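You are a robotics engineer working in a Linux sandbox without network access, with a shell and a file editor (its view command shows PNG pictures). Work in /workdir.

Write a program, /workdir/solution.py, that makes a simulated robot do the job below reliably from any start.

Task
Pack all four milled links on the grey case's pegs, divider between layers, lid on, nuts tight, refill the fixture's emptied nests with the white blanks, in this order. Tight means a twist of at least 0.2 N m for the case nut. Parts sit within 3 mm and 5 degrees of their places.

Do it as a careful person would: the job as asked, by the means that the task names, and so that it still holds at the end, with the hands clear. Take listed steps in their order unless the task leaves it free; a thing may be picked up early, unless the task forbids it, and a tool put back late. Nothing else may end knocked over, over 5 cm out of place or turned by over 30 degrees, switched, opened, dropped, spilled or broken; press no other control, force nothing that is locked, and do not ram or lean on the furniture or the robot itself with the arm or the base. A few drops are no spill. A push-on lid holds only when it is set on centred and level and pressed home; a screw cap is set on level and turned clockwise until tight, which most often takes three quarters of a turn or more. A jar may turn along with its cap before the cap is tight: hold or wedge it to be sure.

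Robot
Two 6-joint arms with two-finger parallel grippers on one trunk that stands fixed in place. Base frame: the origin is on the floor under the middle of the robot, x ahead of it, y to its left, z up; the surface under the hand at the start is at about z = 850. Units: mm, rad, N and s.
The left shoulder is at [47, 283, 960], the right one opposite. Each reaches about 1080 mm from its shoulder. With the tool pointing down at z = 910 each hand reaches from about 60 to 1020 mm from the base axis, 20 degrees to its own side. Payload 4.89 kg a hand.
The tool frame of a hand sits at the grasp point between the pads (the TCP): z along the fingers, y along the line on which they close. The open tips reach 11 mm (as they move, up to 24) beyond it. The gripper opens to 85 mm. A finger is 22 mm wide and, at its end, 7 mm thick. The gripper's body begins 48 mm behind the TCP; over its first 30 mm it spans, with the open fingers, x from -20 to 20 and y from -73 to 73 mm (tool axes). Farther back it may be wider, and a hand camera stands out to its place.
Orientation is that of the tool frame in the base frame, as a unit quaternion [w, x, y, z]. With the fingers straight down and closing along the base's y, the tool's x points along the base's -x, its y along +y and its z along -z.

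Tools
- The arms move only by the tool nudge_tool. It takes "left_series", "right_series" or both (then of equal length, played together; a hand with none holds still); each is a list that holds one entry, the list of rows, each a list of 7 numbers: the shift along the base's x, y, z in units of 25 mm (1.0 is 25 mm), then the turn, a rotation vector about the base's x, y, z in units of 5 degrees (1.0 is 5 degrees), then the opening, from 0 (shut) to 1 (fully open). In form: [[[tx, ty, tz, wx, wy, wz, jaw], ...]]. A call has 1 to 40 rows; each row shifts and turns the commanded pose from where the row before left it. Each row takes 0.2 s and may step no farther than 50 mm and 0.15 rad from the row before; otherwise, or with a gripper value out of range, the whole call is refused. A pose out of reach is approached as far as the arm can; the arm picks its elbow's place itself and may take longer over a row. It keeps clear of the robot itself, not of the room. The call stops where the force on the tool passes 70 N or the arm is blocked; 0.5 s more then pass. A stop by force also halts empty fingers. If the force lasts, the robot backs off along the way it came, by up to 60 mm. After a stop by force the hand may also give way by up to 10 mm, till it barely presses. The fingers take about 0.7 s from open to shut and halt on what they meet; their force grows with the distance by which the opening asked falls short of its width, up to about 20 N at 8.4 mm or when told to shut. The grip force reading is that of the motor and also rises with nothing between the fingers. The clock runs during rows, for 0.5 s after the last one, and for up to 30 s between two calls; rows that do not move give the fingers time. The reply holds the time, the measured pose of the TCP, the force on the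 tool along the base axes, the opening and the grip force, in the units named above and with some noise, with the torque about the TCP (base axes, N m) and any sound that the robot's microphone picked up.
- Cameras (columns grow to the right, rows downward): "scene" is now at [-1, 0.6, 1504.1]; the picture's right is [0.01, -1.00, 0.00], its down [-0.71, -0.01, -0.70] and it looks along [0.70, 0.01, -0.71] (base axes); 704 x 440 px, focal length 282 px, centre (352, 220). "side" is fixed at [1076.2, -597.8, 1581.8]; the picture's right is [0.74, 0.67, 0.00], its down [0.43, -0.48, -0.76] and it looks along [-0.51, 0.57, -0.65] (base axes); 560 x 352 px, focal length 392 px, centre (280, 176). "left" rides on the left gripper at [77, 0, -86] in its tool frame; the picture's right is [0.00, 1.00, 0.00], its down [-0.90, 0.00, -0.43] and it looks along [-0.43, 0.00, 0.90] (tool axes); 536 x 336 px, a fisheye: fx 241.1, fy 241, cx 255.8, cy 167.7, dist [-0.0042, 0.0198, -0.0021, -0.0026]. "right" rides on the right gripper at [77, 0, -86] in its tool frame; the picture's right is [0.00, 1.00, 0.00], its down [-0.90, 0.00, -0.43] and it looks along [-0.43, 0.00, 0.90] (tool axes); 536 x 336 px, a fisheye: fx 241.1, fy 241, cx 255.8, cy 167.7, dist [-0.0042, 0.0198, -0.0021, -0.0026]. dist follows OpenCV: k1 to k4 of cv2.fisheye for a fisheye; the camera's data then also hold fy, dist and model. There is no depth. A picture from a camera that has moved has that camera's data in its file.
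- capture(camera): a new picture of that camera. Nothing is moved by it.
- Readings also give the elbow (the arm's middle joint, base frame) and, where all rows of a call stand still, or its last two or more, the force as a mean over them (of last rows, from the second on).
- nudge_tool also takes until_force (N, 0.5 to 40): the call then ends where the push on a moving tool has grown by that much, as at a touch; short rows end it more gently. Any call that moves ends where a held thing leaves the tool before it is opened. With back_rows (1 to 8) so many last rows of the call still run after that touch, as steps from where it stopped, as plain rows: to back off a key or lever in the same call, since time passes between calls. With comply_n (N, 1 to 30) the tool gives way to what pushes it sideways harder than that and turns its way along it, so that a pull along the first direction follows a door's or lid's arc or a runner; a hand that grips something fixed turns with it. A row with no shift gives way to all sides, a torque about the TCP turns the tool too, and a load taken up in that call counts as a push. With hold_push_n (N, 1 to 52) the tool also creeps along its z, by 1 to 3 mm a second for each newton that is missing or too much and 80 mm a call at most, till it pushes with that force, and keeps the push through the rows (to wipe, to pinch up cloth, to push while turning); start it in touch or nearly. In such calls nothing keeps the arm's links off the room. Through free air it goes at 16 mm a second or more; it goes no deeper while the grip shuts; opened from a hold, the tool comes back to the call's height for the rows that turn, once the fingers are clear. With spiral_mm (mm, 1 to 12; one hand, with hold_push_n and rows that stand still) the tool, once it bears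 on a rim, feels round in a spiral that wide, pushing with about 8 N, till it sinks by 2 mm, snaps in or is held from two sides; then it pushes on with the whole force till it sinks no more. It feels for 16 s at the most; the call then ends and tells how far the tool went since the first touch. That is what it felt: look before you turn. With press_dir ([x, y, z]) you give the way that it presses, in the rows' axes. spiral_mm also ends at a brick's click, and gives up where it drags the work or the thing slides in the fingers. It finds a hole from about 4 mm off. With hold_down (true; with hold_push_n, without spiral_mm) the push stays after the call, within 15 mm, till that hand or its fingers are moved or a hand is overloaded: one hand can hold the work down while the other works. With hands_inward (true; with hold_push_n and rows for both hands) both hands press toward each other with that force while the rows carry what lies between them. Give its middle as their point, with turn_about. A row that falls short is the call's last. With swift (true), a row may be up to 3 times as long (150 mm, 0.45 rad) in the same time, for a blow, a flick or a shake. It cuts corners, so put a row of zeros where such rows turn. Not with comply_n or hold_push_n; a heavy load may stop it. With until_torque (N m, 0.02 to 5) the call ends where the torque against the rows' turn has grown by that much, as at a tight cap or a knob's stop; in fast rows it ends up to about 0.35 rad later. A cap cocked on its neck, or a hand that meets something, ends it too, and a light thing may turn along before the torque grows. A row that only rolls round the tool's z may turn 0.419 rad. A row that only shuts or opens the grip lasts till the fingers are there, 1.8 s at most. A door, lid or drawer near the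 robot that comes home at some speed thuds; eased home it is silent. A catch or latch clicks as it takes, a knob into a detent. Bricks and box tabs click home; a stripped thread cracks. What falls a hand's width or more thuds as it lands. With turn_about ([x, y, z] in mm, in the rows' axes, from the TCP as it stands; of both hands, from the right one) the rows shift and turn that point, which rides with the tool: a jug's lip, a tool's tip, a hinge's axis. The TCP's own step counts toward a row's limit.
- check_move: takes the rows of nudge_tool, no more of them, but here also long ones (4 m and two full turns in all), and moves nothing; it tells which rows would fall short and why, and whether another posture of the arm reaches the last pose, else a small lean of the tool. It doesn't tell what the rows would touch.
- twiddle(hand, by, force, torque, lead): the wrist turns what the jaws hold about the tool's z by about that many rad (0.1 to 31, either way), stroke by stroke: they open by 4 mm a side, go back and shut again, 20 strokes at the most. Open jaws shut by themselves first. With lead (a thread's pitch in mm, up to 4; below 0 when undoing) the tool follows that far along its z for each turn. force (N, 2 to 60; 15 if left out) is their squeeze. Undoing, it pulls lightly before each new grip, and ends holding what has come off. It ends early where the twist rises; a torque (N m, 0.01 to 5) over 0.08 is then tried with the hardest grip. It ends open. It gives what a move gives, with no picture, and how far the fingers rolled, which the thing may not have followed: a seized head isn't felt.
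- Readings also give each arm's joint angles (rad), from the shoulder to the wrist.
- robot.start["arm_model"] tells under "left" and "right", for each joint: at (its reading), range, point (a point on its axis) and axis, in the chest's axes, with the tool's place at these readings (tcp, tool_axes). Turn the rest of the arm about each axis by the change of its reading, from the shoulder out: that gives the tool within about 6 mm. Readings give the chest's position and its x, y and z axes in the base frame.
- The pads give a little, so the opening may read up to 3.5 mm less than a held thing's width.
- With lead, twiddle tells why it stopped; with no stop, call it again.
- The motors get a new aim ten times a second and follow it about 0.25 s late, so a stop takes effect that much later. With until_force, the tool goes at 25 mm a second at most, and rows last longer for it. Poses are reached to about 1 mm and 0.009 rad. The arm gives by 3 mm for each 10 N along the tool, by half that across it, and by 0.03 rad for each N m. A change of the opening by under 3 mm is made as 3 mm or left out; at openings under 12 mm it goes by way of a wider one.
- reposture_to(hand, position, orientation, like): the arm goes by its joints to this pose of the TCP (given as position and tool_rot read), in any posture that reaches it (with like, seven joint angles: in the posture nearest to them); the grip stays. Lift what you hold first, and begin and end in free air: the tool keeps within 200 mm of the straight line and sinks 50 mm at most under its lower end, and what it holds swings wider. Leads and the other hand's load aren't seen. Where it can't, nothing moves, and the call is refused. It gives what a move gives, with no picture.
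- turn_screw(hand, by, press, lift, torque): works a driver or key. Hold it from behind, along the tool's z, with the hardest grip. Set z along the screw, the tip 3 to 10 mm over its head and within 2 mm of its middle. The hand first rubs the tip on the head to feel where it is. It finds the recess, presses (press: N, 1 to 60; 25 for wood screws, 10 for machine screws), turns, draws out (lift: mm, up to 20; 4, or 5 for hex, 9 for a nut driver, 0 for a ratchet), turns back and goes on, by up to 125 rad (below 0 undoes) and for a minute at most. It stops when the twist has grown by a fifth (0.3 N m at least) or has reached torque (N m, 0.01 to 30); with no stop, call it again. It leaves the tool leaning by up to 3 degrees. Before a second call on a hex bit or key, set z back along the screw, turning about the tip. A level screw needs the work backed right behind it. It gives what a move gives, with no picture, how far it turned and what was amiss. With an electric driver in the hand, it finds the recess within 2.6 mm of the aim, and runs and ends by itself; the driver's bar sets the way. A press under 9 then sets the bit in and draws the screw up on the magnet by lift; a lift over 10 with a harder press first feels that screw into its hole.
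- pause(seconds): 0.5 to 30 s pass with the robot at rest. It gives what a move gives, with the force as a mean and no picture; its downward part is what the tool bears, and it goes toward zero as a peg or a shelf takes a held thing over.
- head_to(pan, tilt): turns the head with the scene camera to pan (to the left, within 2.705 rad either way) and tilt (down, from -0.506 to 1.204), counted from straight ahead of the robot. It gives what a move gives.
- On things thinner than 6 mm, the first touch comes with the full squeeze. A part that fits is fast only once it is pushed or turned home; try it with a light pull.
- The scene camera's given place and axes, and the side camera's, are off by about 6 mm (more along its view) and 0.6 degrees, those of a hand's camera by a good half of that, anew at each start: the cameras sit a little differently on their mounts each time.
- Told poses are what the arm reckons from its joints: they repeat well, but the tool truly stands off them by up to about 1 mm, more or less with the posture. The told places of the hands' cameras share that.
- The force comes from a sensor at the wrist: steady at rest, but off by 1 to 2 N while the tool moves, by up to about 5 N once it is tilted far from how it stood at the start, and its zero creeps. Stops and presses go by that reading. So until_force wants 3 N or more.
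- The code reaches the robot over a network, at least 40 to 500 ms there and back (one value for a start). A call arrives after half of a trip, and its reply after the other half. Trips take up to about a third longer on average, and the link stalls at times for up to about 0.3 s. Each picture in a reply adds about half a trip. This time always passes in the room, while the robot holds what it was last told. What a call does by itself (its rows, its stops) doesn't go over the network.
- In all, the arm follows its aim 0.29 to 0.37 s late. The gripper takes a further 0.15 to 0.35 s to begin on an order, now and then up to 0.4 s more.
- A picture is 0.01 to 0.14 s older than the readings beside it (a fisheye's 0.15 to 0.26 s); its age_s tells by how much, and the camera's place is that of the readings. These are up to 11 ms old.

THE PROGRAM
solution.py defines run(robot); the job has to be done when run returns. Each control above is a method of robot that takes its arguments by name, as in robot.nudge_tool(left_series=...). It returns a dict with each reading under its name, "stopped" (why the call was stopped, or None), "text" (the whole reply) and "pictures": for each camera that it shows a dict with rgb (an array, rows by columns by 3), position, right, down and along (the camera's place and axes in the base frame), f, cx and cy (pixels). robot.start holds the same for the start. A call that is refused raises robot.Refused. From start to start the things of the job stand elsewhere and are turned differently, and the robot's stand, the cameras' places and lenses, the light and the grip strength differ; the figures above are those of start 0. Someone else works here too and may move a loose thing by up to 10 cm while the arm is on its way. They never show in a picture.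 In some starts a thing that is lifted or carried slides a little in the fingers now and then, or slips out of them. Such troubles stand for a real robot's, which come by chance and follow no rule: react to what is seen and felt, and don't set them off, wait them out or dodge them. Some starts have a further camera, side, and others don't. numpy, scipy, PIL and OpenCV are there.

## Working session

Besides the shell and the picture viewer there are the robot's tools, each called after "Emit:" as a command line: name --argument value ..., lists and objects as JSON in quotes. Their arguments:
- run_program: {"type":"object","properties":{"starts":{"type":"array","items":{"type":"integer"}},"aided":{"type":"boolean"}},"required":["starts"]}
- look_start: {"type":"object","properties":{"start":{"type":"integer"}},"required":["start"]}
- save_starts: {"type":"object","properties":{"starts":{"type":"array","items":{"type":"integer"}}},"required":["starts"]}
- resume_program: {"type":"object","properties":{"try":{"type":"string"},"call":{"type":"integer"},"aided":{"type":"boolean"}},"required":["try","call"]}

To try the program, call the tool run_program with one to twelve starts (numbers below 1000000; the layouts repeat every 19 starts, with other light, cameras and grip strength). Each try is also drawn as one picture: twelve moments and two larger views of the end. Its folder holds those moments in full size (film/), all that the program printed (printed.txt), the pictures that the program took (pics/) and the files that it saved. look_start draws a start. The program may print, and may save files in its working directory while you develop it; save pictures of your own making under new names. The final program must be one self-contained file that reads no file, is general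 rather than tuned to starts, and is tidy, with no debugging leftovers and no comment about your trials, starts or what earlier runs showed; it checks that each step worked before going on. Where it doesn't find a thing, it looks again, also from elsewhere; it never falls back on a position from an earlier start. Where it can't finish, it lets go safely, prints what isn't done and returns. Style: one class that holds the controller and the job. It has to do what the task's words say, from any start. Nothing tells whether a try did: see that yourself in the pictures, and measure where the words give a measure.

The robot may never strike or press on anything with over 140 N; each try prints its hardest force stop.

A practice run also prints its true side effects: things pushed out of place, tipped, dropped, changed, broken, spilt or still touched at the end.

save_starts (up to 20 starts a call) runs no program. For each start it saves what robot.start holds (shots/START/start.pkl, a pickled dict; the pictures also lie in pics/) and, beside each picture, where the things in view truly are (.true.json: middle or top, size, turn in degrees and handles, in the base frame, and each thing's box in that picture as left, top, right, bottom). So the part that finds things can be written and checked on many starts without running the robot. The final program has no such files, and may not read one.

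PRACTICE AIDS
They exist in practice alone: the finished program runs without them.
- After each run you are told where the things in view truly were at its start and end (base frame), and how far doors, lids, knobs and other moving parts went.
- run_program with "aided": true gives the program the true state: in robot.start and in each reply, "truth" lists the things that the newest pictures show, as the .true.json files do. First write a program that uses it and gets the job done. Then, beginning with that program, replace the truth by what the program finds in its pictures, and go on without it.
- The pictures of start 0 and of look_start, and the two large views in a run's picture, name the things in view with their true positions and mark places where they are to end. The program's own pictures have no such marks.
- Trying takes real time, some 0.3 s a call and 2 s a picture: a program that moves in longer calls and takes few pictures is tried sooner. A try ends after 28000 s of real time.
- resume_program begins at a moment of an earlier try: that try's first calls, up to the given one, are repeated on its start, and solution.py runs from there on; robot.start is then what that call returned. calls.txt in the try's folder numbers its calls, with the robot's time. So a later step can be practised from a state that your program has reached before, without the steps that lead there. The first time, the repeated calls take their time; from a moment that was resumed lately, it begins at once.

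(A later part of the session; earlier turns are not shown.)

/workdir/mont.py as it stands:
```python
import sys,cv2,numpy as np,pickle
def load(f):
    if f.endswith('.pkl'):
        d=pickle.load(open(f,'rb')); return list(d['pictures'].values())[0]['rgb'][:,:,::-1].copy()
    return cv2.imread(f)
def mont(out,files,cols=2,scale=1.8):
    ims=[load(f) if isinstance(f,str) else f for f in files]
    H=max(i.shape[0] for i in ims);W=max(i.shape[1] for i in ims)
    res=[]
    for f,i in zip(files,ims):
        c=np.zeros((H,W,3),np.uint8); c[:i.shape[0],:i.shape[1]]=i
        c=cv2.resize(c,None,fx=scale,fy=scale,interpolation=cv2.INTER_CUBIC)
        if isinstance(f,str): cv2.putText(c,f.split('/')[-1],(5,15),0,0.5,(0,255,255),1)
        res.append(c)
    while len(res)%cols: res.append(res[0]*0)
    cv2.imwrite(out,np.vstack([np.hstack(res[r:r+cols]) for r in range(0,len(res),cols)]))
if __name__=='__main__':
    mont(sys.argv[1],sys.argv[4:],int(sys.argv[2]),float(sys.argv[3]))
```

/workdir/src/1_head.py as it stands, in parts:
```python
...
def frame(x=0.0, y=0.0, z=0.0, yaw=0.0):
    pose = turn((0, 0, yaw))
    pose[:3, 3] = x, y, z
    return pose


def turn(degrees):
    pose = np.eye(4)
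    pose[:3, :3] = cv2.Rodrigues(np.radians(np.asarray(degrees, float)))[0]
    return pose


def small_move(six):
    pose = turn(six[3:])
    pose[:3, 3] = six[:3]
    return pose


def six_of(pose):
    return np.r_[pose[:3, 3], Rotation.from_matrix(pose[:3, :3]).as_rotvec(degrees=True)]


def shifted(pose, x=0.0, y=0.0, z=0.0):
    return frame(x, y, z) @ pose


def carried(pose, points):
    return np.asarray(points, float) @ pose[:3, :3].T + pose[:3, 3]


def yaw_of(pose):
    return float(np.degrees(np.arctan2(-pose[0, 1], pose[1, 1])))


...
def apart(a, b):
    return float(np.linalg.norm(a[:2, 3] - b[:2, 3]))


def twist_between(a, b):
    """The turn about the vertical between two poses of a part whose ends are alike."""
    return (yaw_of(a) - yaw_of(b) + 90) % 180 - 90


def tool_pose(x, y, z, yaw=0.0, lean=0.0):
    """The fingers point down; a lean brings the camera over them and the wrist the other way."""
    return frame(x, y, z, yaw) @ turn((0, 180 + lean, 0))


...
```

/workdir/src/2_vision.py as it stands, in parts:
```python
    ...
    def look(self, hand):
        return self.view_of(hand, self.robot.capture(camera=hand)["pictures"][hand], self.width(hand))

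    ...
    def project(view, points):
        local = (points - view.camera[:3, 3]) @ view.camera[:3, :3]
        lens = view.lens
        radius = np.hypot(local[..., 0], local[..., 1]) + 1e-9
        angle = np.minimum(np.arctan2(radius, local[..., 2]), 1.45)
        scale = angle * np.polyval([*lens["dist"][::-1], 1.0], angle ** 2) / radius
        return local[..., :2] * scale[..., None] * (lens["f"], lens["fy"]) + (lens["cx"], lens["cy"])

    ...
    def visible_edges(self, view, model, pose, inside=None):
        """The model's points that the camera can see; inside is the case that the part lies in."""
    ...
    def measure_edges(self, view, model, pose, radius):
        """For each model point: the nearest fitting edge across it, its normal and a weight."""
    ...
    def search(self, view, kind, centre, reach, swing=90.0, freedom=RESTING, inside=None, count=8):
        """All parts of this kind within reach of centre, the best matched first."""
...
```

```bash
cd /workdir; cat lay.py; python3 lay.py | cut -c1-260; python3 - <<'E'
import json,glob
for f in glob.glob('/workdir/shots/0/pics/*side*.true.json'):
    d=json.load(open(f)); print(d.keys())
    for t in d['things']: print(t)
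E
```

```text
import json,glob,pickle
for s in range(19):
    th={}
    for f in glob.glob(f'shots/{s}/pics/*.true.json'):
        for t in json.load(open(f))['things']:
            th[(t['name'],tuple(t.get('centre',t.get('top',[]))))]=t
    st=pickle.load(open(f'shots/{s}/start.pkl','rb'))
    print('==',s,list(st['pictures'])[3:],st['left_position'],st['right_position'],st['head pan, tilt'])
    by={}
    for k in sorted(th):
        t=th[k]
        by.setdefault(t['name'],[]).append(str([int(x) for x in k[1]]+[t.get('yaw')]).replace(' ','')+str({a:b for a,b in t.items() if a not in('name','centre','yaw','size','tilt','foot_top_z','box')} or ''))
    print('  ','; '.join(n.split()[-1][:4]+('W' if 'white' in n else '')+' '+' '.join(v) for n,v in by.items()))
== 0 ['side'] [505.7, 241.3, 1168.9] [456.2, -130.3, 1186.8] [0.007, 0.794]
   blan [638,-180,862,2.0] [706,-177,862,-3.0]; divi [504,128,860,97.0]; lid [446,-186,861,-90.0]; nut [454,-60,858,-12.0] [521,12,858,-14.0]; fixt [816,285,922,0.0]; case [655,-25,879,0.0]; link [638,-350,862,-2.0] [706,-350,862,3.0] [806,101,935,0.0] [806,45
== 1 ['side'] [576.2, 317.2, 1147.6] [456.7, -127.2, 1231.3] [-0.052, 0.757]
   blan [688,-230,862,2.0] [915,407,935,0.0]; divi [545,80,860,94.0]; lid [560,-295,861,89.0]; nut [519,-40,858,146.0] [554,-113,858,-37.0]; fixt [866,235,922,0.0]; case [705,-75,879,0.0]; link [688,-400,862,-2.0] [756,-400,862,3.0] [856,51,935,0.0] [856,407,9
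== 2 ['side'] [477.4, 293.9, 1235.1] [462.4, -107.4, 1199.4] [0.003, 0.789]
   blan [638,-180,862,2.0] [706,-177,862,-3.0]; divi [484,129,860,105.0]; lid [506,-249,861,85.0]; nut [492,2,858,28.0] [519,-84,858,-20.0]; case [655,-25,879,0.0]; link [638,-350,862,-2.0] [706,-350,862,3.0] [806,101,935,0.0] [806,457,935,0.0]; guar [706,648,
== 3 ['side'] [496.3, 260.0, 1219.5] [517.3, -216.3, 1145.1] [-0.131, 0.74]
   blan [738,-280,862,2.0] [806,-277,862,-3.0]; divi [598,36,860,101.0]; lid [593,-322,861,78.0]; nut [545,-111,858,10.0] [592,-122,858,-14.0]; case [755,-125,879,0.0]; link [738,-450,862,-2.0] [806,-450,862,3.0] [906,1,935,0.0] [906,357,935,0.0]; guar [806,54
== 4 ['side'] [499.4, 331.4, 1236.7] [534.6, -169.4, 1155.8] [-0.017, 0.777]
   blan [688,-180,862,2.0] [756,-177,862,-3.0] [824,-180,862,1.0]; divi [564,135,860,106.0]; lid [483,-186,861,100.0]; nut [506,18,858,-30.0] [572,3,858,-16.0]; case [705,-25,879,0.0]; link [688,-350,862,-2.0] [756,-350,862,3.0] [856,101,935,0.0] [856,457,935,
== 5 ['side'] [516.6, 216.5, 1194.1] [520.8, -207.3, 1208.3] [-0.061, 0.735]
   blan [688,-280,862,2.0] [756,-277,862,-3.0]; divi [572,31,860,-31.0]; lid [538,-311,861,95.0]; nut [519,-86,858,6.0] [523,-146,858,30.0]; case [705,-125,879,0.0]; link [688,-450,862,-2.0] [756,-450,862,3.0] [856,1,935,0.0] [856,357,935,0.0]; guar [756,548,1
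== 6 ['side'] [597.4, 453.5, 1176.7] [469.8, -61.2, 1183.2] [0.08, 0.679]
   blan [738,-130,862,2.0] [965,507,935,0.0]; divi [622,182,860,90.0]; lid [613,-175,861,91.0]; nut [586,-34,858,-4.0] [608,27,858,-46.0]; fixt [916,335,922,0.0]; case [755,25,879,0.0]; link [738,-300,862,-2.0] [806,-300,862,3.0] [906,151,935,0.0] [906,507,935
== 7 ['side'] [435.6, 186.9, 1230.7] [519.4, -210.6, 1174.1] [0.019, 0.815]
   blan [638,-280,862,2.0] [706,-277,862,-3.0] [774,-280,862,1.0]; divi [512,28,860,96.0]; lid [412,-255,861,97.0]; nut [415,-85,858,4.0] [462,-114,858,22.0]; case [655,-125,879,0.0]; link [638,-450,862,-2.0] [706,-450,862,3.0] [806,1,935,0.0] [806,357,935,0.0
== 8 ['side'] [433.6, 191.1, 1227.4] [421.3, -217.8, 1254.1] [-0.054, 0.744]
   divi [532,20,860,93.0]; lid [534,-307,861,88.0]; nut [493,-145,858,17.0] [574,-95,858,-7.0]; link [688,-450,862,-2.0] [756,-450,862,3.0] [856,1,935,0.0] [856,357,935,0.0]; blanW [510,217,858,65.0] [573,138,858,81.0]
== 9 ['side'] [519.1, 213.8, 1151.9] [441.0, -173.6, 1254.0] [-0.03, 0.766]
   divi [543,70,860,84.0]; lid [497,-237,861,68.0]; nut [477,-46,858,-17.0] [530,-94,858,17.0]; fixt [866,235,922,0.0]; case [705,-75,879,0.0]; link [688,-400,862,-2.0] [756,-400,862,3.0] [856,51,935,0.0] [856,407,935,0.0]; blanW [520,282,858,54.0] [557,202,85
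== 10 ['side'] [458.8, 322.3, 1196.0] [458.1, -123.8, 1205.2] [0.07, 0.763]
   blan [638,-180,862,2.0] [706,-177,862,-3.0]; divi [516,125,860,100.0]; lid [478,-215,861,89.0]; nut [472,11,858,105.0] [477,-56,858,-28.0]; case [655,-25,879,0.0]; link [638,-350,862,-2.0] [706,-350,862,3.0] [806,101,935,0.0] [806,457,935,0.0]; guar [706,64
== 11 ['side'] [584.3, 424.7, 1187.1] [382.3, -67.8, 1214.9] [0.003, 0.796]
   blan [865,457,935,0.0]; divi [521,119,860,94.0]; lid [495,-225,861,91.0]; nut [457,20,858,-3.0] [478,-48,858,-30.0]; fixt [816,285,922,0.0]; case [655,-25,879,0.0]; link [638,-350,862,-2.0] [706,-350,862,3.0] [806,101,935,0.0] [806,457,935,0.0]; guar [706,6
== 12 ['side'] [510.9, 230.3, 1197.8] [453.4, -138.0, 1223.6] [0.01, 0.733]
   blan [688,-230,862,2.0]; divi [562,87,860,88.0]; lid [554,-288,861,79.0]; nut [524,-68,858,29.0] [534,-128,858,91.0]; case [705,-75,879,0.0]; link [688,-400,862,-2.0] [756,-400,862,3.0] [856,51,935,0.0] [856,407,935,0.0]; blanW [557,204,858,-106.0] [575,293
== 13 ['side'] [544.8, 130.8, 1152.8] [547.8, -247.1, 1174.5] [-0.131, 0.787]
   blan [638,-330,862,2.0] [706,-327,862,-3.0] [774,-330,862,1.0]; divi [501,-24,860,84.0]; lid [479,-355,861,126.0]; nut [493,-190,858,-23.0] [517,-140,858,-18.0]; fixt [816,135,922,0.0]; case [655,-175,879,0.0]; link [638,-500,862,-2.0] [706,-500,862,3.0] [8
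== 14 ['side'] [553.2, 279.0, 1205.6] [545.0, -130.6, 1156.3] [0.066, 0.737]
   blan [688,-180,862,2.0] [756,-177,862,-3.0] [824,-180,862,1.0]; divi [546,140,860,91.0]; lid [527,-186,861,98.0]; nut [492,24,858,-116.0] [561,-25,858,-3.0]; fixt [866,285,922,0.0]; case [705,-25,879,0.0]; link [688,-350,862,-2.0] [756,-350,862,3.0] [856,10
== 15 ['side'] [461.2, 110.8, 1166.7] [435.1, -187.7, 1251.1] [-0.091, 0.775]
   divi [553,-12,860,92.0]; lid [437,-263,861,94.0]; nut [512,-130,858,-3.0] [550,-198,858,-6.0]; link [688,-500,862,-2.0] [756,-500,862,3.0] [856,-49,935,0.0] [856,307,935,0.0]; blanW [554,214,858,161.0] [560,101,858,82.0]
== 16 ['side'] [481.0, 288.3, 1254.7] [382.7, -66.0, 1212.5] [0.044, 0.78]
   blan [638,-180,862,2.0]; divi [484,121,860,92.0]; lid [476,-221,861,74.0]; nut [509,-68,858,9.0] [512,10,858,2.0]; case [655,-25,879,0.0]; link [638,-350,862,-2.0] [706,-350,862,3.0] [806,101,935,0.0] [806,457,935,0.0]; guar [706,648,1343,None]{'handles': [
== 17 ['side'] [534.6, 170.7, 1184.1] [500.6, -253.8, 1235.6] [-0.044, 0.738]
   blan [688,-280,862,2.0]; divi [564,39,860,103.0]; lid [533,-311,861,100.0]; nut [486,-127,858,11.0] [518,-76,858,36.0]; fixt [866,185,922,0.0]; case [705,-125,879,0.0]; link [688,-450,862,-2.0] [756,-450,862,3.0] [856,1,935,0.0] [856,357,935,0.0]; blanW [51
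== 18 ['side'] [496.4, 258.5, 1239.4] [581.7, -243.2, 1168.1] [-0.129, 0.737]
   blan [738,-280,862,2.0] [806,-277,862,-3.0] [874,-280,862,1.0]; divi [617,23,860,91.0]; lid [578,-320,861,93.0]; nut [538,-95,858,-24.0] [597,-79,858,12.0]; case [755,-125,879,0.0]; link [738,-450,862,-2.0] [806,-450,862,3.0] [906,1,935,0.0] [906,357,935,0.
dict_keys(['time_s', 'things'])
{'name': 'milled link', 'centre': [806.0, 101.0, 935.0], 'size': [32.0, 100.0, 16.0], 'yaw': 0.0, 'tilt': 0, 'foot_top_z': [927.0, 943.0], 'box': [375, 176, 407, 203]}
{'name': 'milled link', 'centre': [806.0, 457.0, 935.0], 'size': [32.0, 100.0, 16.0], 'yaw': 0.0, 'tilt': 0, 'foot_top_z': [927.0, 943.0], 'box': [439, 119, 465, 141]}
{'name': 'milled link', 'centre': [638.0, -350.0, 862.0], 'size': [32.0, 100.0, 16.0], 'yaw': -2.0, 'tilt': 0, 'foot_top_z': [854.0, 870.0], 'box': [181, 268, 229, 310]}
{'name': 'milled link', 'centre': [706.0, -350.0, 862.0], 'size': [32.0, 100.0, 16.0], 'yaw': 3.0, 'tilt': 0, 'foot_top_z': [854.0, 870.0], 'box': [203, 285, 250, 332]}
{'name': 'case divider', 'centre': [504.0, 128.0, 860.0], 'size': [134.0, 104.0, 20.0], 'yaw': 97.0, 'tilt': 0, 'foot_top_z': [850.0, 870.0], 'box': [274, 145, 327, 180]}
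{'name': 'case lid', 'centre': [446.0, -186.0, 861.0], 'size': [188.0, 112.0, 22.0], 'yaw': -90.0, 'tilt': 0, 'foot_top_z': [850.0, 872.0], 'box': [173, 185, 240, 234]}
{'name': 'case nut', 'centre': [454.0, -60.0, 858.0], 'size': [26.0, 26.0, 16.0], 'yaw': -12.0, 'tilt': 0, 'foot_top_z': [850.0, 866.0], 'box': [239, 178, 248, 187]}
{'name': 'case nut', 'centre': [521.0, 12.0, 858.0], 'size': [26.0, 26.0, 16.0], 'yaw': -14.0, 'tilt': 0, 'foot_top_z': [850.0, 866.0], 'box': [274, 176, 284, 185]}
{'name': 'white blank', 'centre': [523.0, 254.0, 858.0], 'size': [32.0, 100.0, 16.0], 'yaw': -67.0, 'tilt': 0, 'foot_top_z': [850.0, 866.0], 'box': [314, 136, 348, 152]}
{'name': 'white blank', 'centre': [458.0, 345.0, 858.0], 'size': [32.0, 100.0, 16.0], 'yaw': 66.0, 'tilt': 0, 'foot_top_z': [850.0, 866.0], 'box': [320, 114, 344, 135]}
{'name': 'aluminium blank', 'centre': [638.0, -180.0, 862.0], 'size': [32.0, 100.0, 16.0], 'yaw': 2.0, 'tilt': 0, 'foot_top_z': [854.0, 870.0], 'box': [241, 225, 280, 260]}
{'name': 'link case', 'centre': [655.0, -25.0, 879.0], 'size': [186.0, 112.0, 59.0], 'yaw': 0.0, 'tilt': 0, 'foot_top_z': [850.0, 909.0], 'box': [274, 179, 344, 239]}
{'name': 'four-nest fixture', 'centre': [816.0, 285.0, 922.0], 'size': [216.0, 610.0, 57.0], 'yaw': 0.0, 'tilt': 0, 'foot_top_z': [894.0, 951.0], 'box': [353, 112, 501, 248]}
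{'name': 'aluminium blank', 'centre': [706.0, -177.0, 862.0], 'size': [32.0, 100.0, 16.0], 'yaw': -3.0, 'tilt': 0, 'foot_top_z': [854.0, 870.0], 'box': [263, 239, 304, 276]}
{'name': 'tray for blanks', 'centre': [745.0, -180.0, 861.0], 'size': [300.0, 140.0, 22.0], 'yaw': 0.0, 'tilt': 0, 'foot_top_z': [850.0, 872.0], 'box': [228, 215, 370, 333]}
```

```bash
cd /workdir; python3 mont.py v/a.png 2 1.7 runs/005_start0/R_empty1.pkl runs/005_start0/R_held.pkl runs/005_start0/L_empty1.pkl runs/004_start0/case_right_0.pkl runs/004_start0/div_right_0.pkl runs/004_start0/lid_right_0.pkl; grep -n "def run" -A60 runs/005_start0/solution.py | head -80
```

```text
33:def run(robot):
34-    b=B(robot)
35-    b.go('right',[500,-100,1000],Rz(90)@DOWN,jaw=0.38)
36-    b.go('left',[500,130,1050],Rz(-90)@Ry(-55)@DOWN)
37-    b.go('left',[500,130,1050],DOWN)
38-    b.go('left',[500,20,1000],Rz(-90)@Ry(-50)@DOWN,still=3); b.shot('left','grip')
39-    b.go('left',[500,200,1050],DOWN)
40-    b.go('right',[330,-430,1080],DOWN,jaw=1)
41-    def rel(h,d,still=2):
42-        r=robot.nudge_tool(**{h+'_series':[[[d[0]/25,d[1]/25,d[2]/25,0,0,d[3]/5,b.jaw[h]]]+[[0]*6+[b.jaw[h]]]*still]})
43-        print('rel',d,r[h+'_position'],r[h+'_tool_rot'])
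44-    b.go('right',[650,-100,960],DOWN,still=2)
45-    for d in [(0,0,0,0),(0,0,0,0),(.3,0,0,0),(.3,0,0,0),(-.3,0,0,0),(-.3,0,0,0),(0,.3,0,0),(0,.3,0,0),(0,-.3,0,0),(0,-.3,0,0),(0,0,-5,0),(0,0,-5,0),(0,0,-5,0),(0,0,15,0),(0,0,0,.3),(0,0,0,.3),(0,0,0,-.3),(0,0,0,-.3)]: rel('right',d)
46-    b.go('right',[330,-430,1080],DOWN,jaw=1)
47-    for name,c,yaw,put in (('R',(806,101),90,(420,120)),('L',(806,457),-90,(350,250))):
48-        lean=25.5; R=Rz(yaw)@Ry(lean)@DOWN
49-        s,co=np.sin(np.radians(lean)),np.cos(np.radians(lean))
50-        tip=np.array([c[0],c[1],927+2+11*s])+R[:,2]*[1,1,0]*8
51-        g=tip-24*R[:,2]
52-        b.go('left',[700,280,1030],R,jaw=1)
53-        b.go('left',g+[0,0,60],R,still=3); b.shot('left',name+'_view')
54-        b.go('left',g+[0,0,22],R,jaw=0.5,still=5); b.shot('left',name+'_pre')
55-        b.go('left',g,R,step=4,until_force=6)
56-        b.go('left',jaw=0,still=1)
57-        b.go('left',g+[0,0,45],R,step=8,still=3); b.shot('left',name+'_held')
58-        b.go('left',[700,280,g[2]+45],R)
59-        b.go('left',[*put,g[2]+45],R)
60-        b.go('left',[*put,g[2]-65],R)
61-        b.go('left',[*put,g[2]-85],R,step=3,until_force=4)
62-        b.go('left',jaw=0.5,still=3)
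63-        b.go('left',[*put,1030],R,jaw=1)
64-        b.go('left',[700,280,1030],R,jaw=1)
65-        i=0
66-        for dx,dy,dz,le,dyaw in ((0,0,60,25.5,0),(0,0,35,25.5,0),(30,0,50,25.5,0),(-40,0,50,25.5,0),(0,0,50,40,0),(0,-25,50,10,0),(0,-20,50,25,30),(0,-20,50,25,-30)):
67-            b.go('left',g+[dx,dy,dz],Rz(yaw+dyaw)@Ry(le)@DOWN,still=3); b.shot('left',f'{name}_empty{i}'); i+=1
68-        b.go('left',[700,280,1030],R,jaw=1)
```

View /workdir/v/a.png

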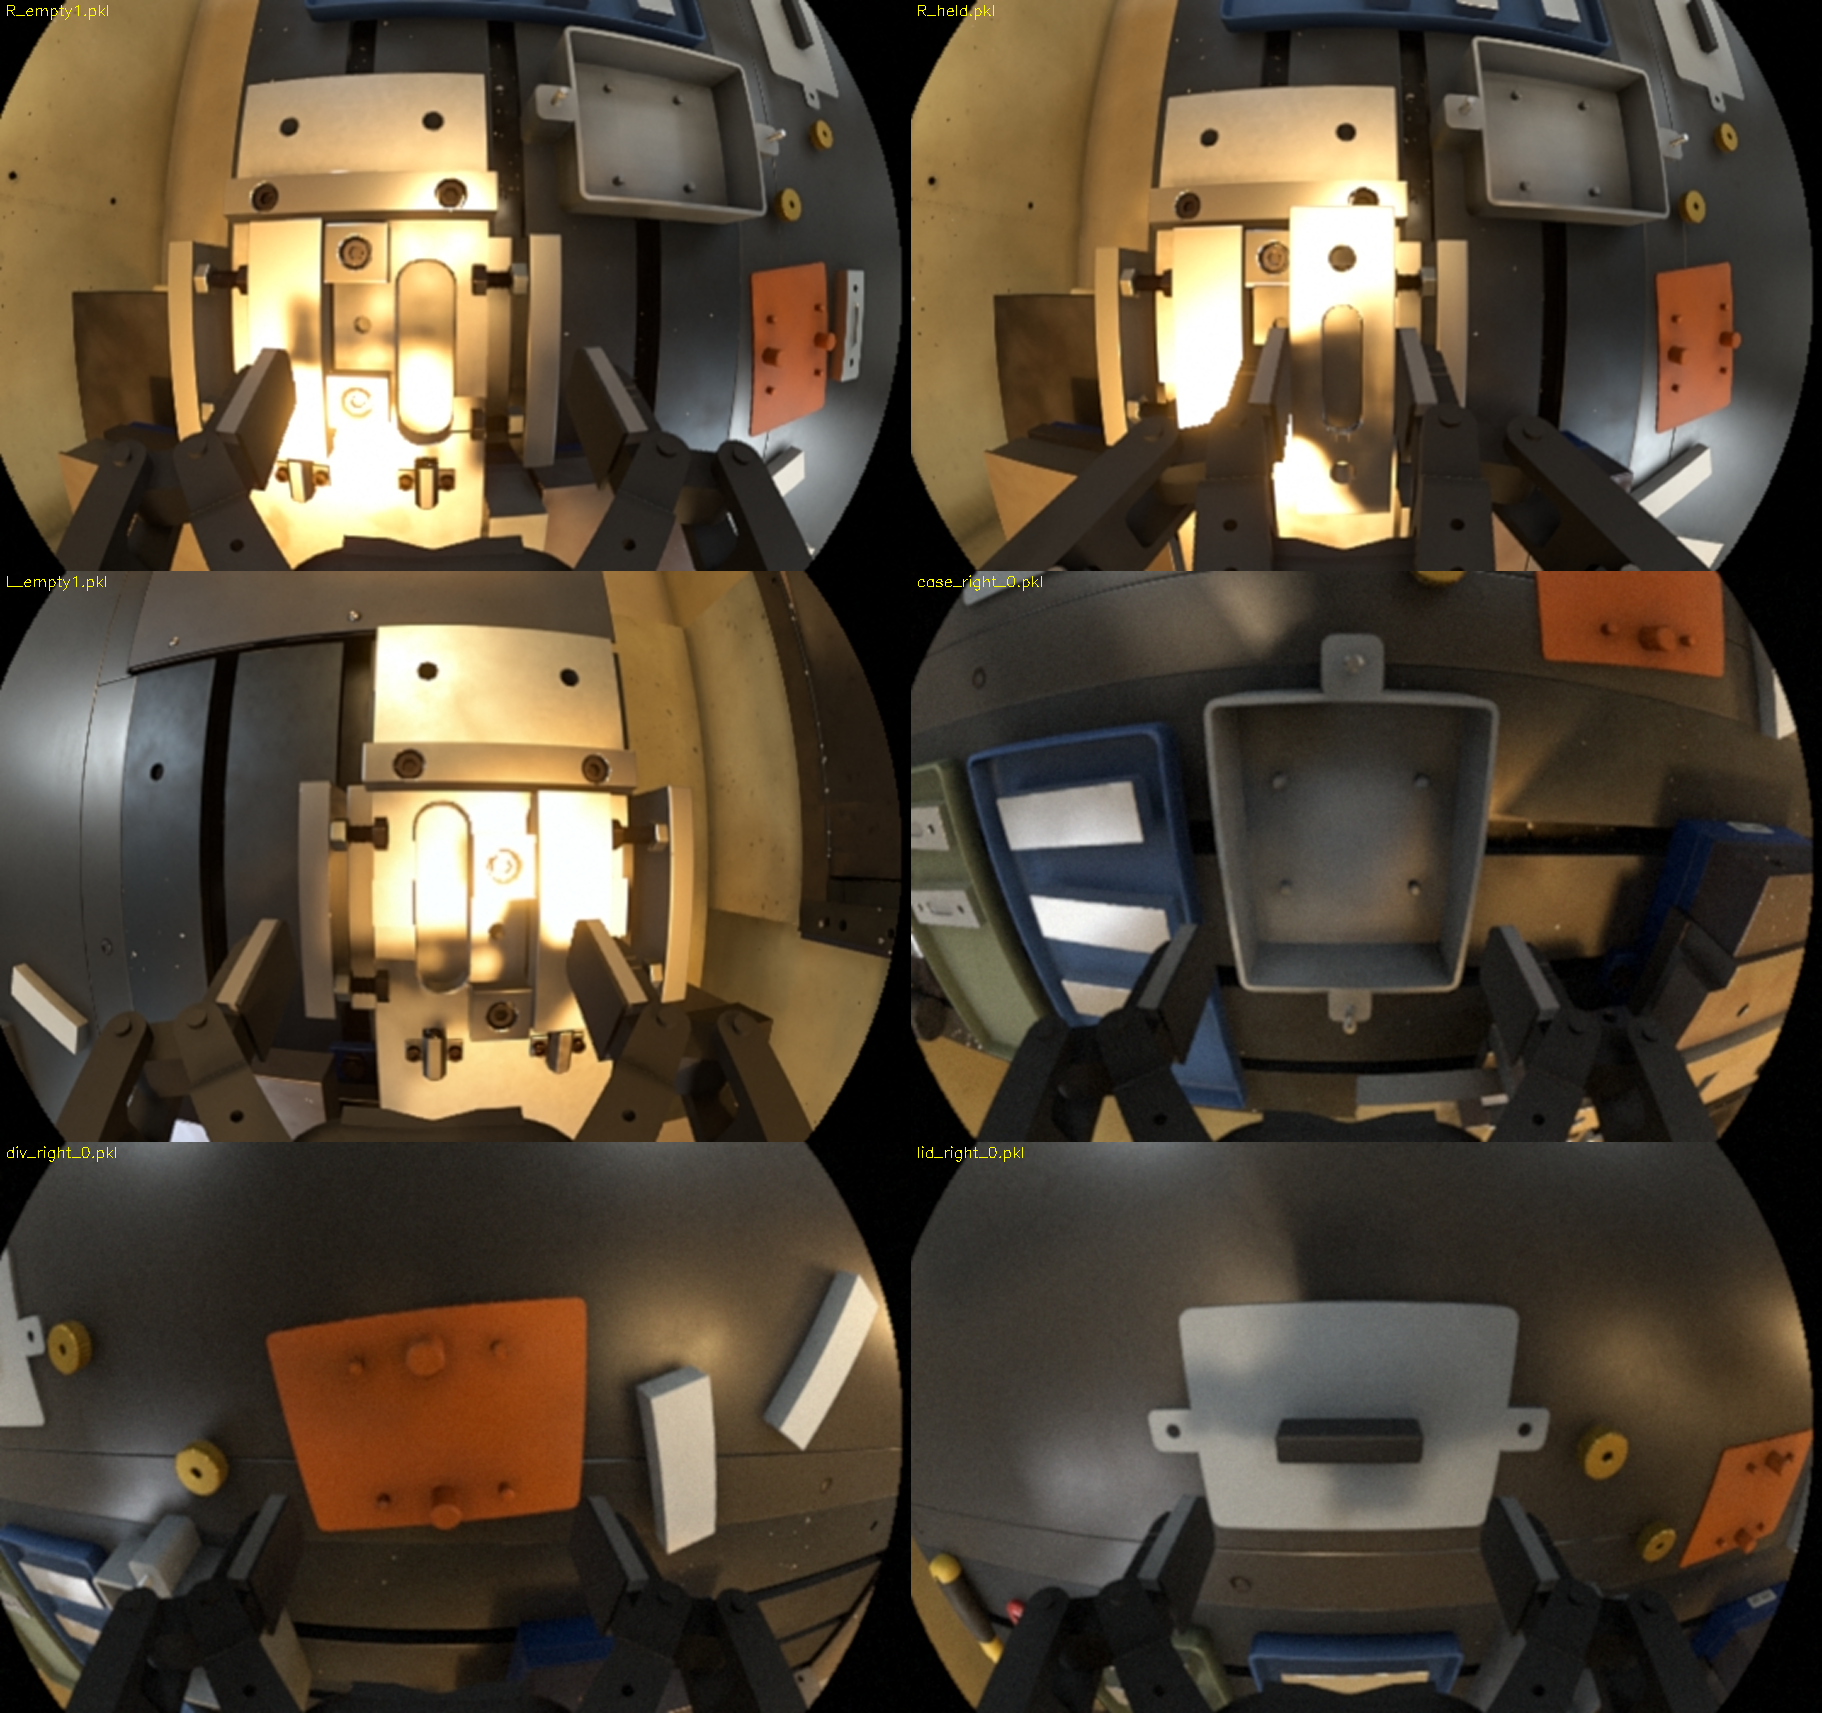

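```bash
cd /workdir; cat runs/006_start0/printed.txt | cut -c1-700; grep -h "commanded pose" runs/005_start0/printed.txt | head -1; python3 - <<'E'
import pickle
d=pickle.load(open('/workdir/runs/005_start0/R_held.pkl','rb'))
p=d['pictures']['left']; print({k:v for k,v in p.items() if k!='rgb'}); print({k:v for k,v in d['last'].items() if k not in('arm_model',)})
E
python3 mont.py v/a.png 1 2.5 runs/005_start0/grip.pkl
```

```text
right go [ 650. -100.  960.] -> [649.7, -99.6, 960.2] [0.8, -0.3, -0.6] 85.3 0.1 None []
1 0.15:0.5 0.3:0.5 0.45:0.5 0.6:0.5 0.75:0.5 0.9:0.5 1.05:0.5 1.2:0.5 1.35:1.3 1.5:1.2 1.65:1.2 1.8:1.2 1.65:1.2 1.5:1.2 1.35:1.2 1.2:1.2 1.05:1.2 0.9:1.2 0.75:1.2 0.6:1.2 0.45:0.1 0.3:0.2 0.15:0.2 -0.0:0.2 -0.15:0.2 -0.3:0.2 -0.45:0.1 -0.6:0.2 -0.45:0.2 -0.3:0.2 -0.15:0.2 -0.0:0.2 0.15:0.2 0.3:0.2 0.45:0.2 0.6:0.2
0 0.15:-0.4 0.3:-0.4 0.45:-0.4 0.6:-0.4 0.75:-0.4 0.9:0.7 1.05:0.6 1.2:0.6 1.35:0.6 1.5:0.6 1.65:0.6 1.8:0.6 1.65:0.6 1.5:0.6 1.35:0.6 1.2:0.6 1.05:0.6 0.9:0.6 0.75:0.6 0.6:0.6 0.45:-0.4 0.3:-0.4 0.15:-0.4 -0.0:-0.4 -0.15:-0.4 -0.3:-0.4 -0.45:-0.4 -0.6:-0.4 -0.45:-0.4 -0.3:-0.4 -0.15:-0.4 -0.0:-0.4 0.15:-0.4 0.3:-0.4 0.45:-0.4 0.6:-0.4
3 0.1:0.297 0.2:0.297 0.3:0.297 0.4:0.288 0.5:0.288 0.6:0.288 0.7:0.288 0.8:0.288 0.9:0.279 1.0:0.279 1.1:0.279 1.2:0.279 1.1:0.279 1.0:0.279 0.9:0.279 0.8:0.279 0.7:0.279 0.6:0.288 0.5:0.288 0.4:0.288 0.3:0.288 0.2:0.288 0.1:0.297 0.0:0.297 -0.1:0.297 -0.2:0.297 -0.3:0.297 -0.4:0.305 -0.3:0.305 -0.2:0.305 -0.1:0.297 -0.0:0.297 0.1:0.297 0.2:0.297 0.3:0.297 0.4:0.288
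0 [649.3, -99.9, 960.8] [0.297, 0.464, 0.0, 1.463, 1.925, 1.571, 0.297]
1 [649.1, -99.5, 960.6] [0.297, 0.466, 0.0, 1.461, 1.923, 1.571, 0.293]
2 [649.1, -99.9, 960.4] [0.297, 0.466, 0.0, 1.463, 1.923, 1.571, 0.293]
3 [649.4, -99.7, 960.3] [0.297, 0.466, 0.0, 1.461, 1.923, 1.571, 0.284]
4 [649.5, -99.6, 960.0] [0.297, 0.466, 0.0, 1.461, 1.923, 1.571, 0.284]
5 [649.5, -99.6, 960.6] [0.297, 0.466, 0.0, 1.461, 1.923, 1.571, 0.286]
6 [649.5, -99.4, 960.5] [0.297, 0.466, 0.0, 1.463, 1.927, 1.571, 0.288]
7 [649.2, -99.7, 960.1] [0.297, 0.466, 0.0, 1.464, 1.927, 1.571, 0.281]
left go [420.  120.  870.4] -> [421.2, 118.3, 878.2] [-0.1, -0.8, -1.4] 31.7 20.1 stopped in row 7 (left hand): the force on the tool changed by as much as was asked; the commanded pose now lies on the row's line, as far along as the tool got []
{'position': array([ 806.3,   74.9, 1112.1]), 'right': array([-1.    ,  0.001 , -0.0047]), 'down': array([ 0.001 ,  1.    , -0.0024]), 'along': array([ 0.0047, -0.0024, -1.    ]), 'f': 241.1, 'cx': 255.8, 'cy': 167.7, 'fy': 241.0, 'dist': array([-0.0042,  0.0198, -0.0021, -0.0026]), 'model': 'fisheye', 'age_s': 0.181}
{'stopped': None, 'text': "t: 65.3\nleft_position: [806.6, 107.3, 1001.0]\nleft_tool_rot: [-0.156, -0.689, 0.691, -0.158]\nleft_wrist_force: [-0.1, -1.2, -3.1]\nleft_mean force: [0.15, -1.22, -2.92]\nleft_torque: [0.07, 0.02, -0.01]\nleft_gripper_width: 31.7\nleft_grasp_force: 19.9\nleft_joint angles: [0.098, 0.71, 0.0, 1.037, 1.796, 1.126, 1.677]\nleft_elbow: [335.0, 386.1, 1282.1]\nright_position: [330.0, -430.1, 1079.9]\nright_tool_rot: [-0.002, 0.0, 1.0, 0.0]\nright_wrist_force: [0.4, -0.1, 0.0]\nright_mean force: [0.32, -0.07, -0.15]\nright_torque: [0.03, 0.07, 0.01]\nright_gripper_width: 85.3\nright_grasp_force: 0.0\nright_joint angles: [-0.555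, -0.646, 0.0, 2.159, 1.51, 1.573, -0.555]\nright_elbow: [-154.0, -278.8, 1299.1]\nleft joints allow a turn about the tool's z of: [4.712, -1.222]\nchest position: [-0.0, 0.2, 960.0]\nchest axes: [[1.0, 0.0, 0.0], [0.0, 1.0, 0.0], [0.0, 0.0, 1.0]]\nhead pan, tilt: [0.007, 0.794]", 't': 65.3, 'left_position': [806.6, 107.3, 1001.0], 'left_tool_rot': [-0.156, -0.689, 0.691, -0.158], 'left_wrist_force': [-0.1, -1.2, -3.1], 'left_torque': [0.07, 0.02, -0.01], 'left_gripper_width': 31.7, 'left_grasp_force': 19.9, 'left_joint angles': [0.098, 0.71, 0.0, 1.037, 1.796, 1.126, 1.677], 'left_elbow': [335.0, 386.1, 1282.1], 'right_position': [330.0, -430.1, 1079.9], 'right_tool_rot': [-0.002, 0.0, 1.0, 0.0], 'right_wrist_force': [0.4, -0.1, 0.0], 'right_torque': [0.03, 0.07, 0.01], 'right_gripper_width': 85.3, 'right_grasp_force': 0.0, 'right_joint angles': [-0.555, -0.646, 0.0, 2.159, 1.51, 1.573, -0.555], 'right_elbow': [-154.0, -278.8, 1299.1], 'chest position': [-0.0, 0.2, 960.0], 'chest axes': [[1.0, 0.0, 0.0], [0.0, 1.0, 0.0], [0.0, 0.0, 1.0]], 'head pan, tilt': [0.007, 0.794], 'truth': [{'name': 'milled link', 'centre': [807.0, 102.0, 981.0], 'size': [32.0, 100.0, 16.0], 'yaw': 0.0, 'tilt': 0, 'foot_top_z': [973.0, 989.0]}, {'name': 'milled link', 'centre': [806.0, 457.0, 935.0], 'size': [32.0, 100.0, 16.0], 'yaw': 0.0, 'tilt': 0, 'foot_top_z': [927.0, 943.0]}, {'name': 'milled link', 'centre': [638.0, -350.0, 862.0], 'size': [32.0, 100.0, 16.0], 'yaw': -2.0, 'tilt': 0, 'foot_top_z': [854.0, 870.0]}, {'name': 'milled link', 'centre': [706.0, -350.0, 862.0], 'size': [32.0, 100.0, 16.0], 'yaw': 3.0, 'tilt': 0, 'foot_top_z': [854.0, 870.0]}, {'name': 'case divider', 'centre': [504.0, 128.0, 860.0], 'size': [134.0, 104.0, 20.0], 'yaw': 97.0, 'tilt': 0, 'foot_top_z': [850.0, 870.0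]}, {'name': 'case lid', 'centre': [446.0, -186.0, 861.0], 'size': [188.0, 112.0, 22.0], 'yaw': -90.0, 'tilt': 0, 'foot_top_z': [850.0, 872.0]}, {'name': 'case nut', 'centre': [454.0, -60.0, 858.0], 'size': [26.0, 26.0, 16.0], 'yaw': -12.0, 'tilt': 0, 'foot_top_z': [850.0, 866.0]}, {'name': 'case nut', 'centre': [521.0, 12.0, 858.0], 'size': [26.0, 26.0, 16.0], 'yaw': -14.0, 'tilt': 0, 'foot_top_z': [850.0, 866.0]}, {'name': 'white blank', 'centre': [523.0, 254.0, 858.0], 'size': [32.0, 100.0, 16.0], 'yaw': -67.0, 'tilt': 0, 'foot_top_z': [850.0, 866.0]}, {'name': 'white blank', 'centre': [458.0, 345.0, 858.0], 'size': [32.0, 100.0, 16.0], 'yaw': 66.0, 'tilt': 0, 'foot_top_z': [850.0, 866.0]}, {'name': 'aluminium blank', 'centre': [865.0, 101.0, 935.0], 'size': [32.0, 100.0, 16.0], 'yaw': 0.0, 'tilt': 0, 'foot_top_z': [927.0, 943.0]}, {'name': 'four-nest fixture', 'centre': [816.0, 285.0, 922.0], 'size': [216.0, 610.0, 57.0], 'yaw': 0.0, 'tilt': 0, 'foot_top_z': [894.0, 951.0]}, {'name': 'vise screw', 'centre': [899.0, 258.0, 883.0], 'handles': [[1077.0, 258.0, 883.0]], 'moves': 'turns', 'axis': [1.0, 0.0, 0.0], 'pivot': [1036.0, 258.0, 883.0], 'now': 0.0, 'shut_open': [0.0, 1080.0]}, {'name': 'sliding jaw', 'centre': [965.0, 257.0, 914.0], 'moves': 'slides', 'axis': [1.0, 0.0, 0.0], 'now': 0.1, 'shut_open': [-1.0, 12.0]}, {'name': 'link case', 'centre': [655.0, -25.0, 879.0], 'size': [186.0, 112.0, 59.0], 'yaw': 0.0, 'tilt': 0, 'foot_top_z': [850.0, 909.0]}, {'name': 'aluminium blank', 'centre': [774.0, -180.0, 862.0], 'size': [32.0, 100.0, 16.0], 'yaw': 1.0, 'tilt': 0, 'foot_top_z': [854.0, 870.0]}], "right joints allow a turn about the tool's z of": [3.491, -2.443], "left joints allow a turn about the tool's z of": [4.712, -1.222], 'left_mean force': [0.15, -1.22, -2.92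], 'right_mean force': [0.32, -0.07, -0.15]}
```

View /workdir/v/a.png

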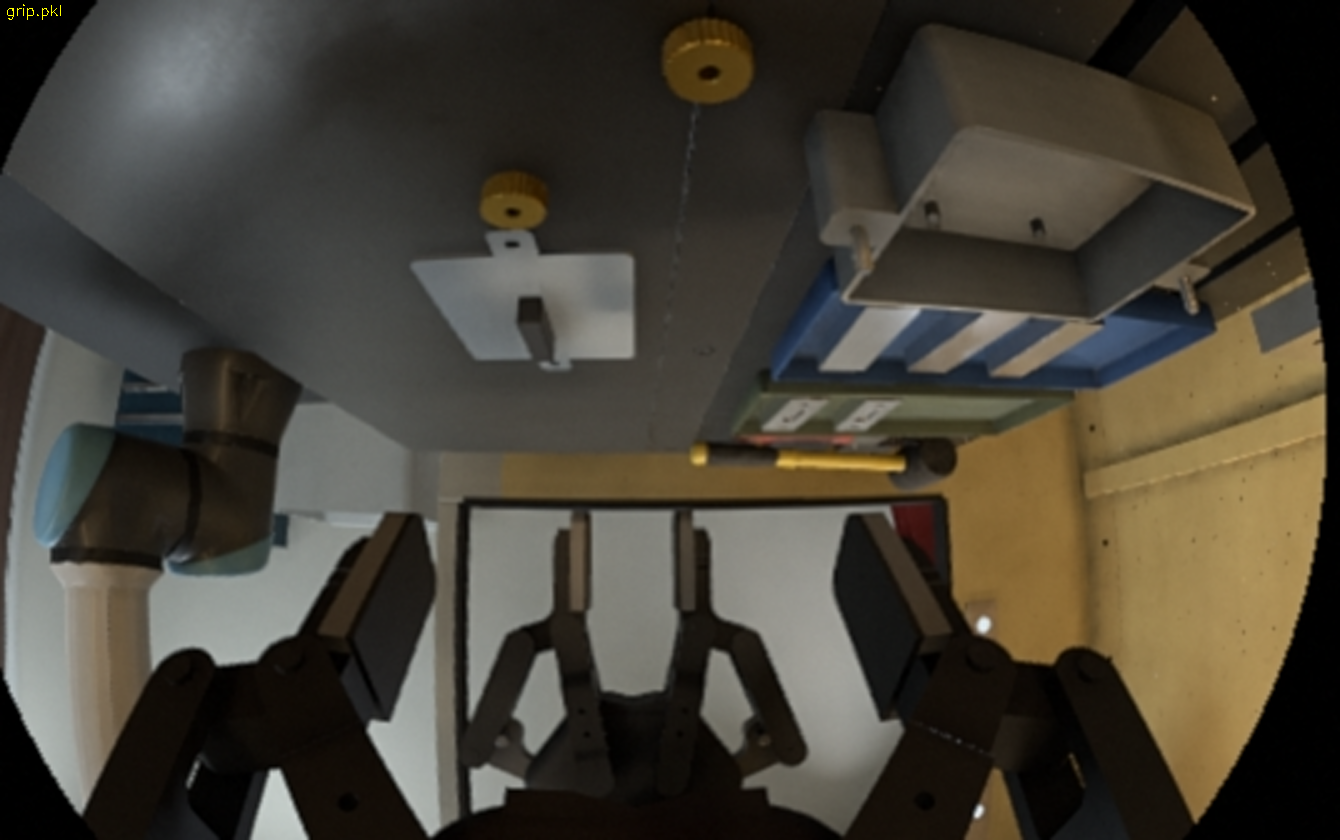

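```bash
cd /workdir; mv src/2_vision.py src/3_vision.py; cat > src/2_arms.py <<'E'

    # ------------------------------------------------------------------ arms

    def pose(self, hand):
        pose = frame(*self.readings[hand + "_position"])
        pose[:3, :3] = Rotation.from_quat(np.roll(self.readings[hand + "_tool_rot"], -1)).as_matrix()
        return pose

    def width(self, hand):
        return self.readings[hand + "_gripper_width"]

    @staticmethod
    def spare_reach(hand, tool):
        """How much farther the arm could stretch with its tool at this pose."""
        wrist = tool[:3, 3] - 242.0 * tool[:3, 2] - (60.0, 420.0 * SIDE[hand], 960.0)
        offset = 133.3 * SIDE[hand]
        heading = np.arctan2(wrist[1], wrist[0]) + np.arcsin(offset / max(np.hypot(*wrist[:2]), 134.0))
        across = np.array([-np.sin(heading), np.cos(heading), 0.0])
        axis = np.cross(tool[:3, 2], across)
        return 817.2 - float(np.linalg.norm(wrist + offset * across - 99.7 * axis / np.linalg.norm(axis)))

    @staticmethod
    def steps_between(start, goal, step):
        """Even steps in the units of a row; the turn about the vertical never goes round the back."""
        shift, swing = goal[:3, 3] - start[:3, 3], yaw_of(goal) - yaw_of(start)
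        rest = six_of(frame(yaw=-swing) @ goal @ np.linalg.inv(start))[3:]
        count = int(max(1, np.ceil(np.linalg.norm(shift) / step), np.ceil(np.hypot(swing, np.linalg.norm(rest)) / 8)))
        turns = [frame(yaw=swing * share) @ turn(rest * share) for share in np.linspace(0, 1, count + 1)]
        return [np.r_[shift / count / 25, six_of(b @ a.T)[3:] / 5] for a, b in zip(turns, turns[1:])]

    def move(self, hand, *goals, opening=None, step=45.0, still=0, **options):
        """Moves the tool through these poses and tells why it was stopped, or None."""
        if opening is not None:
            self.jaw[hand] = min(1.0, opening / FULL_OPENING)
        path = [self.aim[hand], *goals]
        steps = [row for a, b in zip(path, path[1:]) for row in self.steps_between(a, b, step)] + [np.zeros(6)] * still
        rows = [[*map(float, row), self.jaw[hand]] for row in steps]
        for first in range(0, len(rows), 40):
            self.readings.update(self.robot.nudge_tool(**{hand + "_series": [rows[first:first + 40]]}, **options))
            if self.readings["stopped"]:
                break
        stopped = self.readings["stopped"]
        drift = six_of(np.linalg.inv(path[-1]) @ self.pose(hand))
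        lost_track = stopped or "hold_push_n" in options or np.abs(drift).max() > 3
        self.aim[hand] = self.pose(hand) if lost_track else path[-1] @ small_move(0.25 * drift)
        if stopped or np.abs(drift).max() > 3: trace("   move", hand, show(path[-1]), "->", show(self.pose(hand)), self.readings[hand + "_wrist_force"], self.width(hand), (stopped or "")[:150])  #DBG
        return stopped

    def set_opening(self, hand, opening):
        self.move(hand, opening=opening, still=1)

    def settle(self, hand, goal, tries=6):
        """The joints stop a little off their aim, differently each time: comes back until they are close."""
        for attempt in range(tries):
            self.move(hand, shifted(goal, z=6) @ frame(2, 2, 0, 2), goal, still=1)
            miss = np.hypot(apart(self.pose(hand), goal), twist_between(self.pose(hand), goal))
            if miss < 0.3 + 0.04 * attempt:
                break
        trace("   settle", attempt, round(miss, 2))  #DBG

    def carry_height(self, hand, start, goal):
        """The lowest height of the TCP at which fingers and load clear all that lies on the way."""
        near_fixture = True
        if "right nest" in self.nests:
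            way = np.linspace(start[:3, 3], goal[:3, 3], 20) - self.nests["right nest"][:3, 3]
            near_fixture = np.any((way[:, 0] > -135) & (way[:, 1] > -200) | (way[:, 0] > -240) & (way[:, 1] > 20))
        return self.bench[hand] + 44 + (FIXTURE_TOP if near_fixture else STUD_TOP)

    def travel(self, hand, goal, opening=None):
        """Goes up, across and down to the goal, with the other arm out of the way."""
        self.park(HANDS[hand == "left"])
        self.parked.discard(hand)
        self.fly(hand, goal, opening)

    def fly(self, hand, goal, opening=None):
        start = self.aim[hand]
        height = self.carry_height(hand, start, goal)
        path = [shifted(pose, z=height - pose[2, 3]) for pose in (start, goal) if pose[2, 3] < height - 1] + [goal]
        if opening is not None and start[2, 3] < height - 1:
            self.move(hand, path.pop(0))
        stopped = self.move(hand, *path, opening=opening, still=2)
        if self.held[hand] and not self.holds(hand):
            raise LookupError(f"the {self.held[hand].kind} slipped out of the fingers")
        if stopped:
            self.move(hand, shifted(self.pose(hand), -15, 0, 15))
            raise LookupError(f"the {hand} arm was stopped on its way")

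    def park(self, hand):
        if hand not in self.parked:
            self.fly(hand, tool_pose(330, 430 * SIDE[hand], 1080), None if self.held[hand] else FULL_OPENING)
            self.parked.add(hand)

    def lower(self, hand, depth, force=4.0, step=4.0):
        """Lowers the tool by this much or until it touches, and tells whether it touched."""
        return bool(self.move(hand, shifted(self.aim[hand], z=-depth), step=step, until_force=force))

    def holds(self, hand):
        return self.jaw[hand] == 0 and -4.0 < self.width(hand) - GRIP_WIDTH[self.held[hand].kind] < 2.5
E
cat > src/4_find.py <<'E'

    # ------------------------------------------------------------------ finding things

    def level(self, hand, x, y, height=0.0, yaw=0.0):
        """A level pose at this height above the bench, as this arm reckons it."""
        return frame(x, y, self.bench[hand] + height, yaw)

    def viewpoint(self, hand, place, height, yaw=0.0, lean=LEAN):
        """The tool pose from which the camera looks at the place from this far away."""
        tool = tool_pose(0, 0, 0, yaw, lean)
        return shifted(tool, *place[:3, 3] - carried(tool @ CAMERA_MOUNT, (0, 0, height)))

    def overlook(self, hand, x, y, height=330.0):
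        """A picture of the bench around a point, taken with the heading that the arm reaches best."""
        centre = self.level(hand, x, y)
        poses = [self.viewpoint(hand, centre, height, yaw * SIDE[hand], lean)
                 for yaw, lean in ((0, 0), (90, 10), (90, 25), (0, -20), (0, -35))]
        self.travel(hand, next((p for p in poses if self.spare_reach(hand, p) > 15), poses[-1]), FULL_OPENING)
        return self.look(hand)

    def inspect(self, hand, kind, hint, reach=130.0):
        """Looks at a hinted part from close by; if it is not right there, at where it is seen instead."""
        for _ in range(3):
            self.travel(hand, self.close_viewpoint(hand, kind, hint), FULL_OPENING)
            results = self.search(self.look(hand), kind, hint, reach, freedom=self.freedom(hand))
            results = [found for found in results if self.is_loose(found) and found.support > 0.7]
            trace("  inspect", show(hint), *map(show, results))  #DBG
            if not results:
                return None
            found = min(results, key=lambda found: apart(found.pose, hint))
            if apart(found.pose, hint) < 40 and found.seen > 0.7:
                return found.pose if found.support > 0.78 else None
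            hint = found.pose
        return None

    def freedom(self, hand):
        return RESTING if hand in self.calibrated else ON_UNKNOWN_LEVEL

    def calibrate(self, hand, kind, pose):
        """Finds how the hand's camera sits on its mount, and the bench's height, from views of one part."""
        views = []
        for yaw, lean, distance in ((0, 0, 190), (75, 30, 170), (0, 28, 240), (-75, 30, 170), (-40, 0, 170)):
            self.travel(hand, self.viewpoint(hand, pose, distance, yaw, lean))
            view = self.look(hand)
            results = self.search(view, kind, pose, 12, 4, (8, 8, 5, 1, 1, 3), count=2)
            if not results or results[0].support < 0.7:
                return False
            views.append((view, results[0].pose))

        def unpack(values):
            return small_move(values[:6]), shifted(pose, *values[6:9]) @ frame(yaw=values[9])

        def misses(values):
            mount_error, part = unpack(values)
            terms = [values[:6] / (3, 3, 3, 0.4, 0.4, 0.4)]
            for view, model, (found, normal, weight) in measurements:
                view.camera = view.told @ mount_error
                pixels = self.project(view, carried(part, model[:, POINT]))
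                terms.append(np.sum((pixels - found) * normal, axis=1) * np.sqrt(weight) / 0.4)
            return np.concatenate(terms)

        values = np.zeros(10)
        for radius in (1.5, 1.5):
            measurements = []
            for view, part in views:
                model = self.visible_edges(view, MODELS[kind], part)
                model = model[model[:, ROLE] != DETAIL]
                measurements.append((view, model, self.measure_edges(view, model, part, radius)))
            result = optimize.least_squares(misses, values, loss="soft_l1", diff_step=None)
            values = result.x
            misses(values)
            views = [(view, unpack(values)[1]) for view, _ in views]
        trace("calibrate", hand, kind, values.round(2), show(unpack(values)[1]), "typical miss", round(0.4 * np.percentile(np.abs(result.fun), 80), 3))  #DBG
        if np.percentile(np.abs(result.fun), 80) > 1.5:
            return False
        self.mount_error[hand], part = unpack(values)
        self.bench[hand] = part[2, 3]
        self.calibrated.add(hand)
        return True
E
```

```text
(no output)
```

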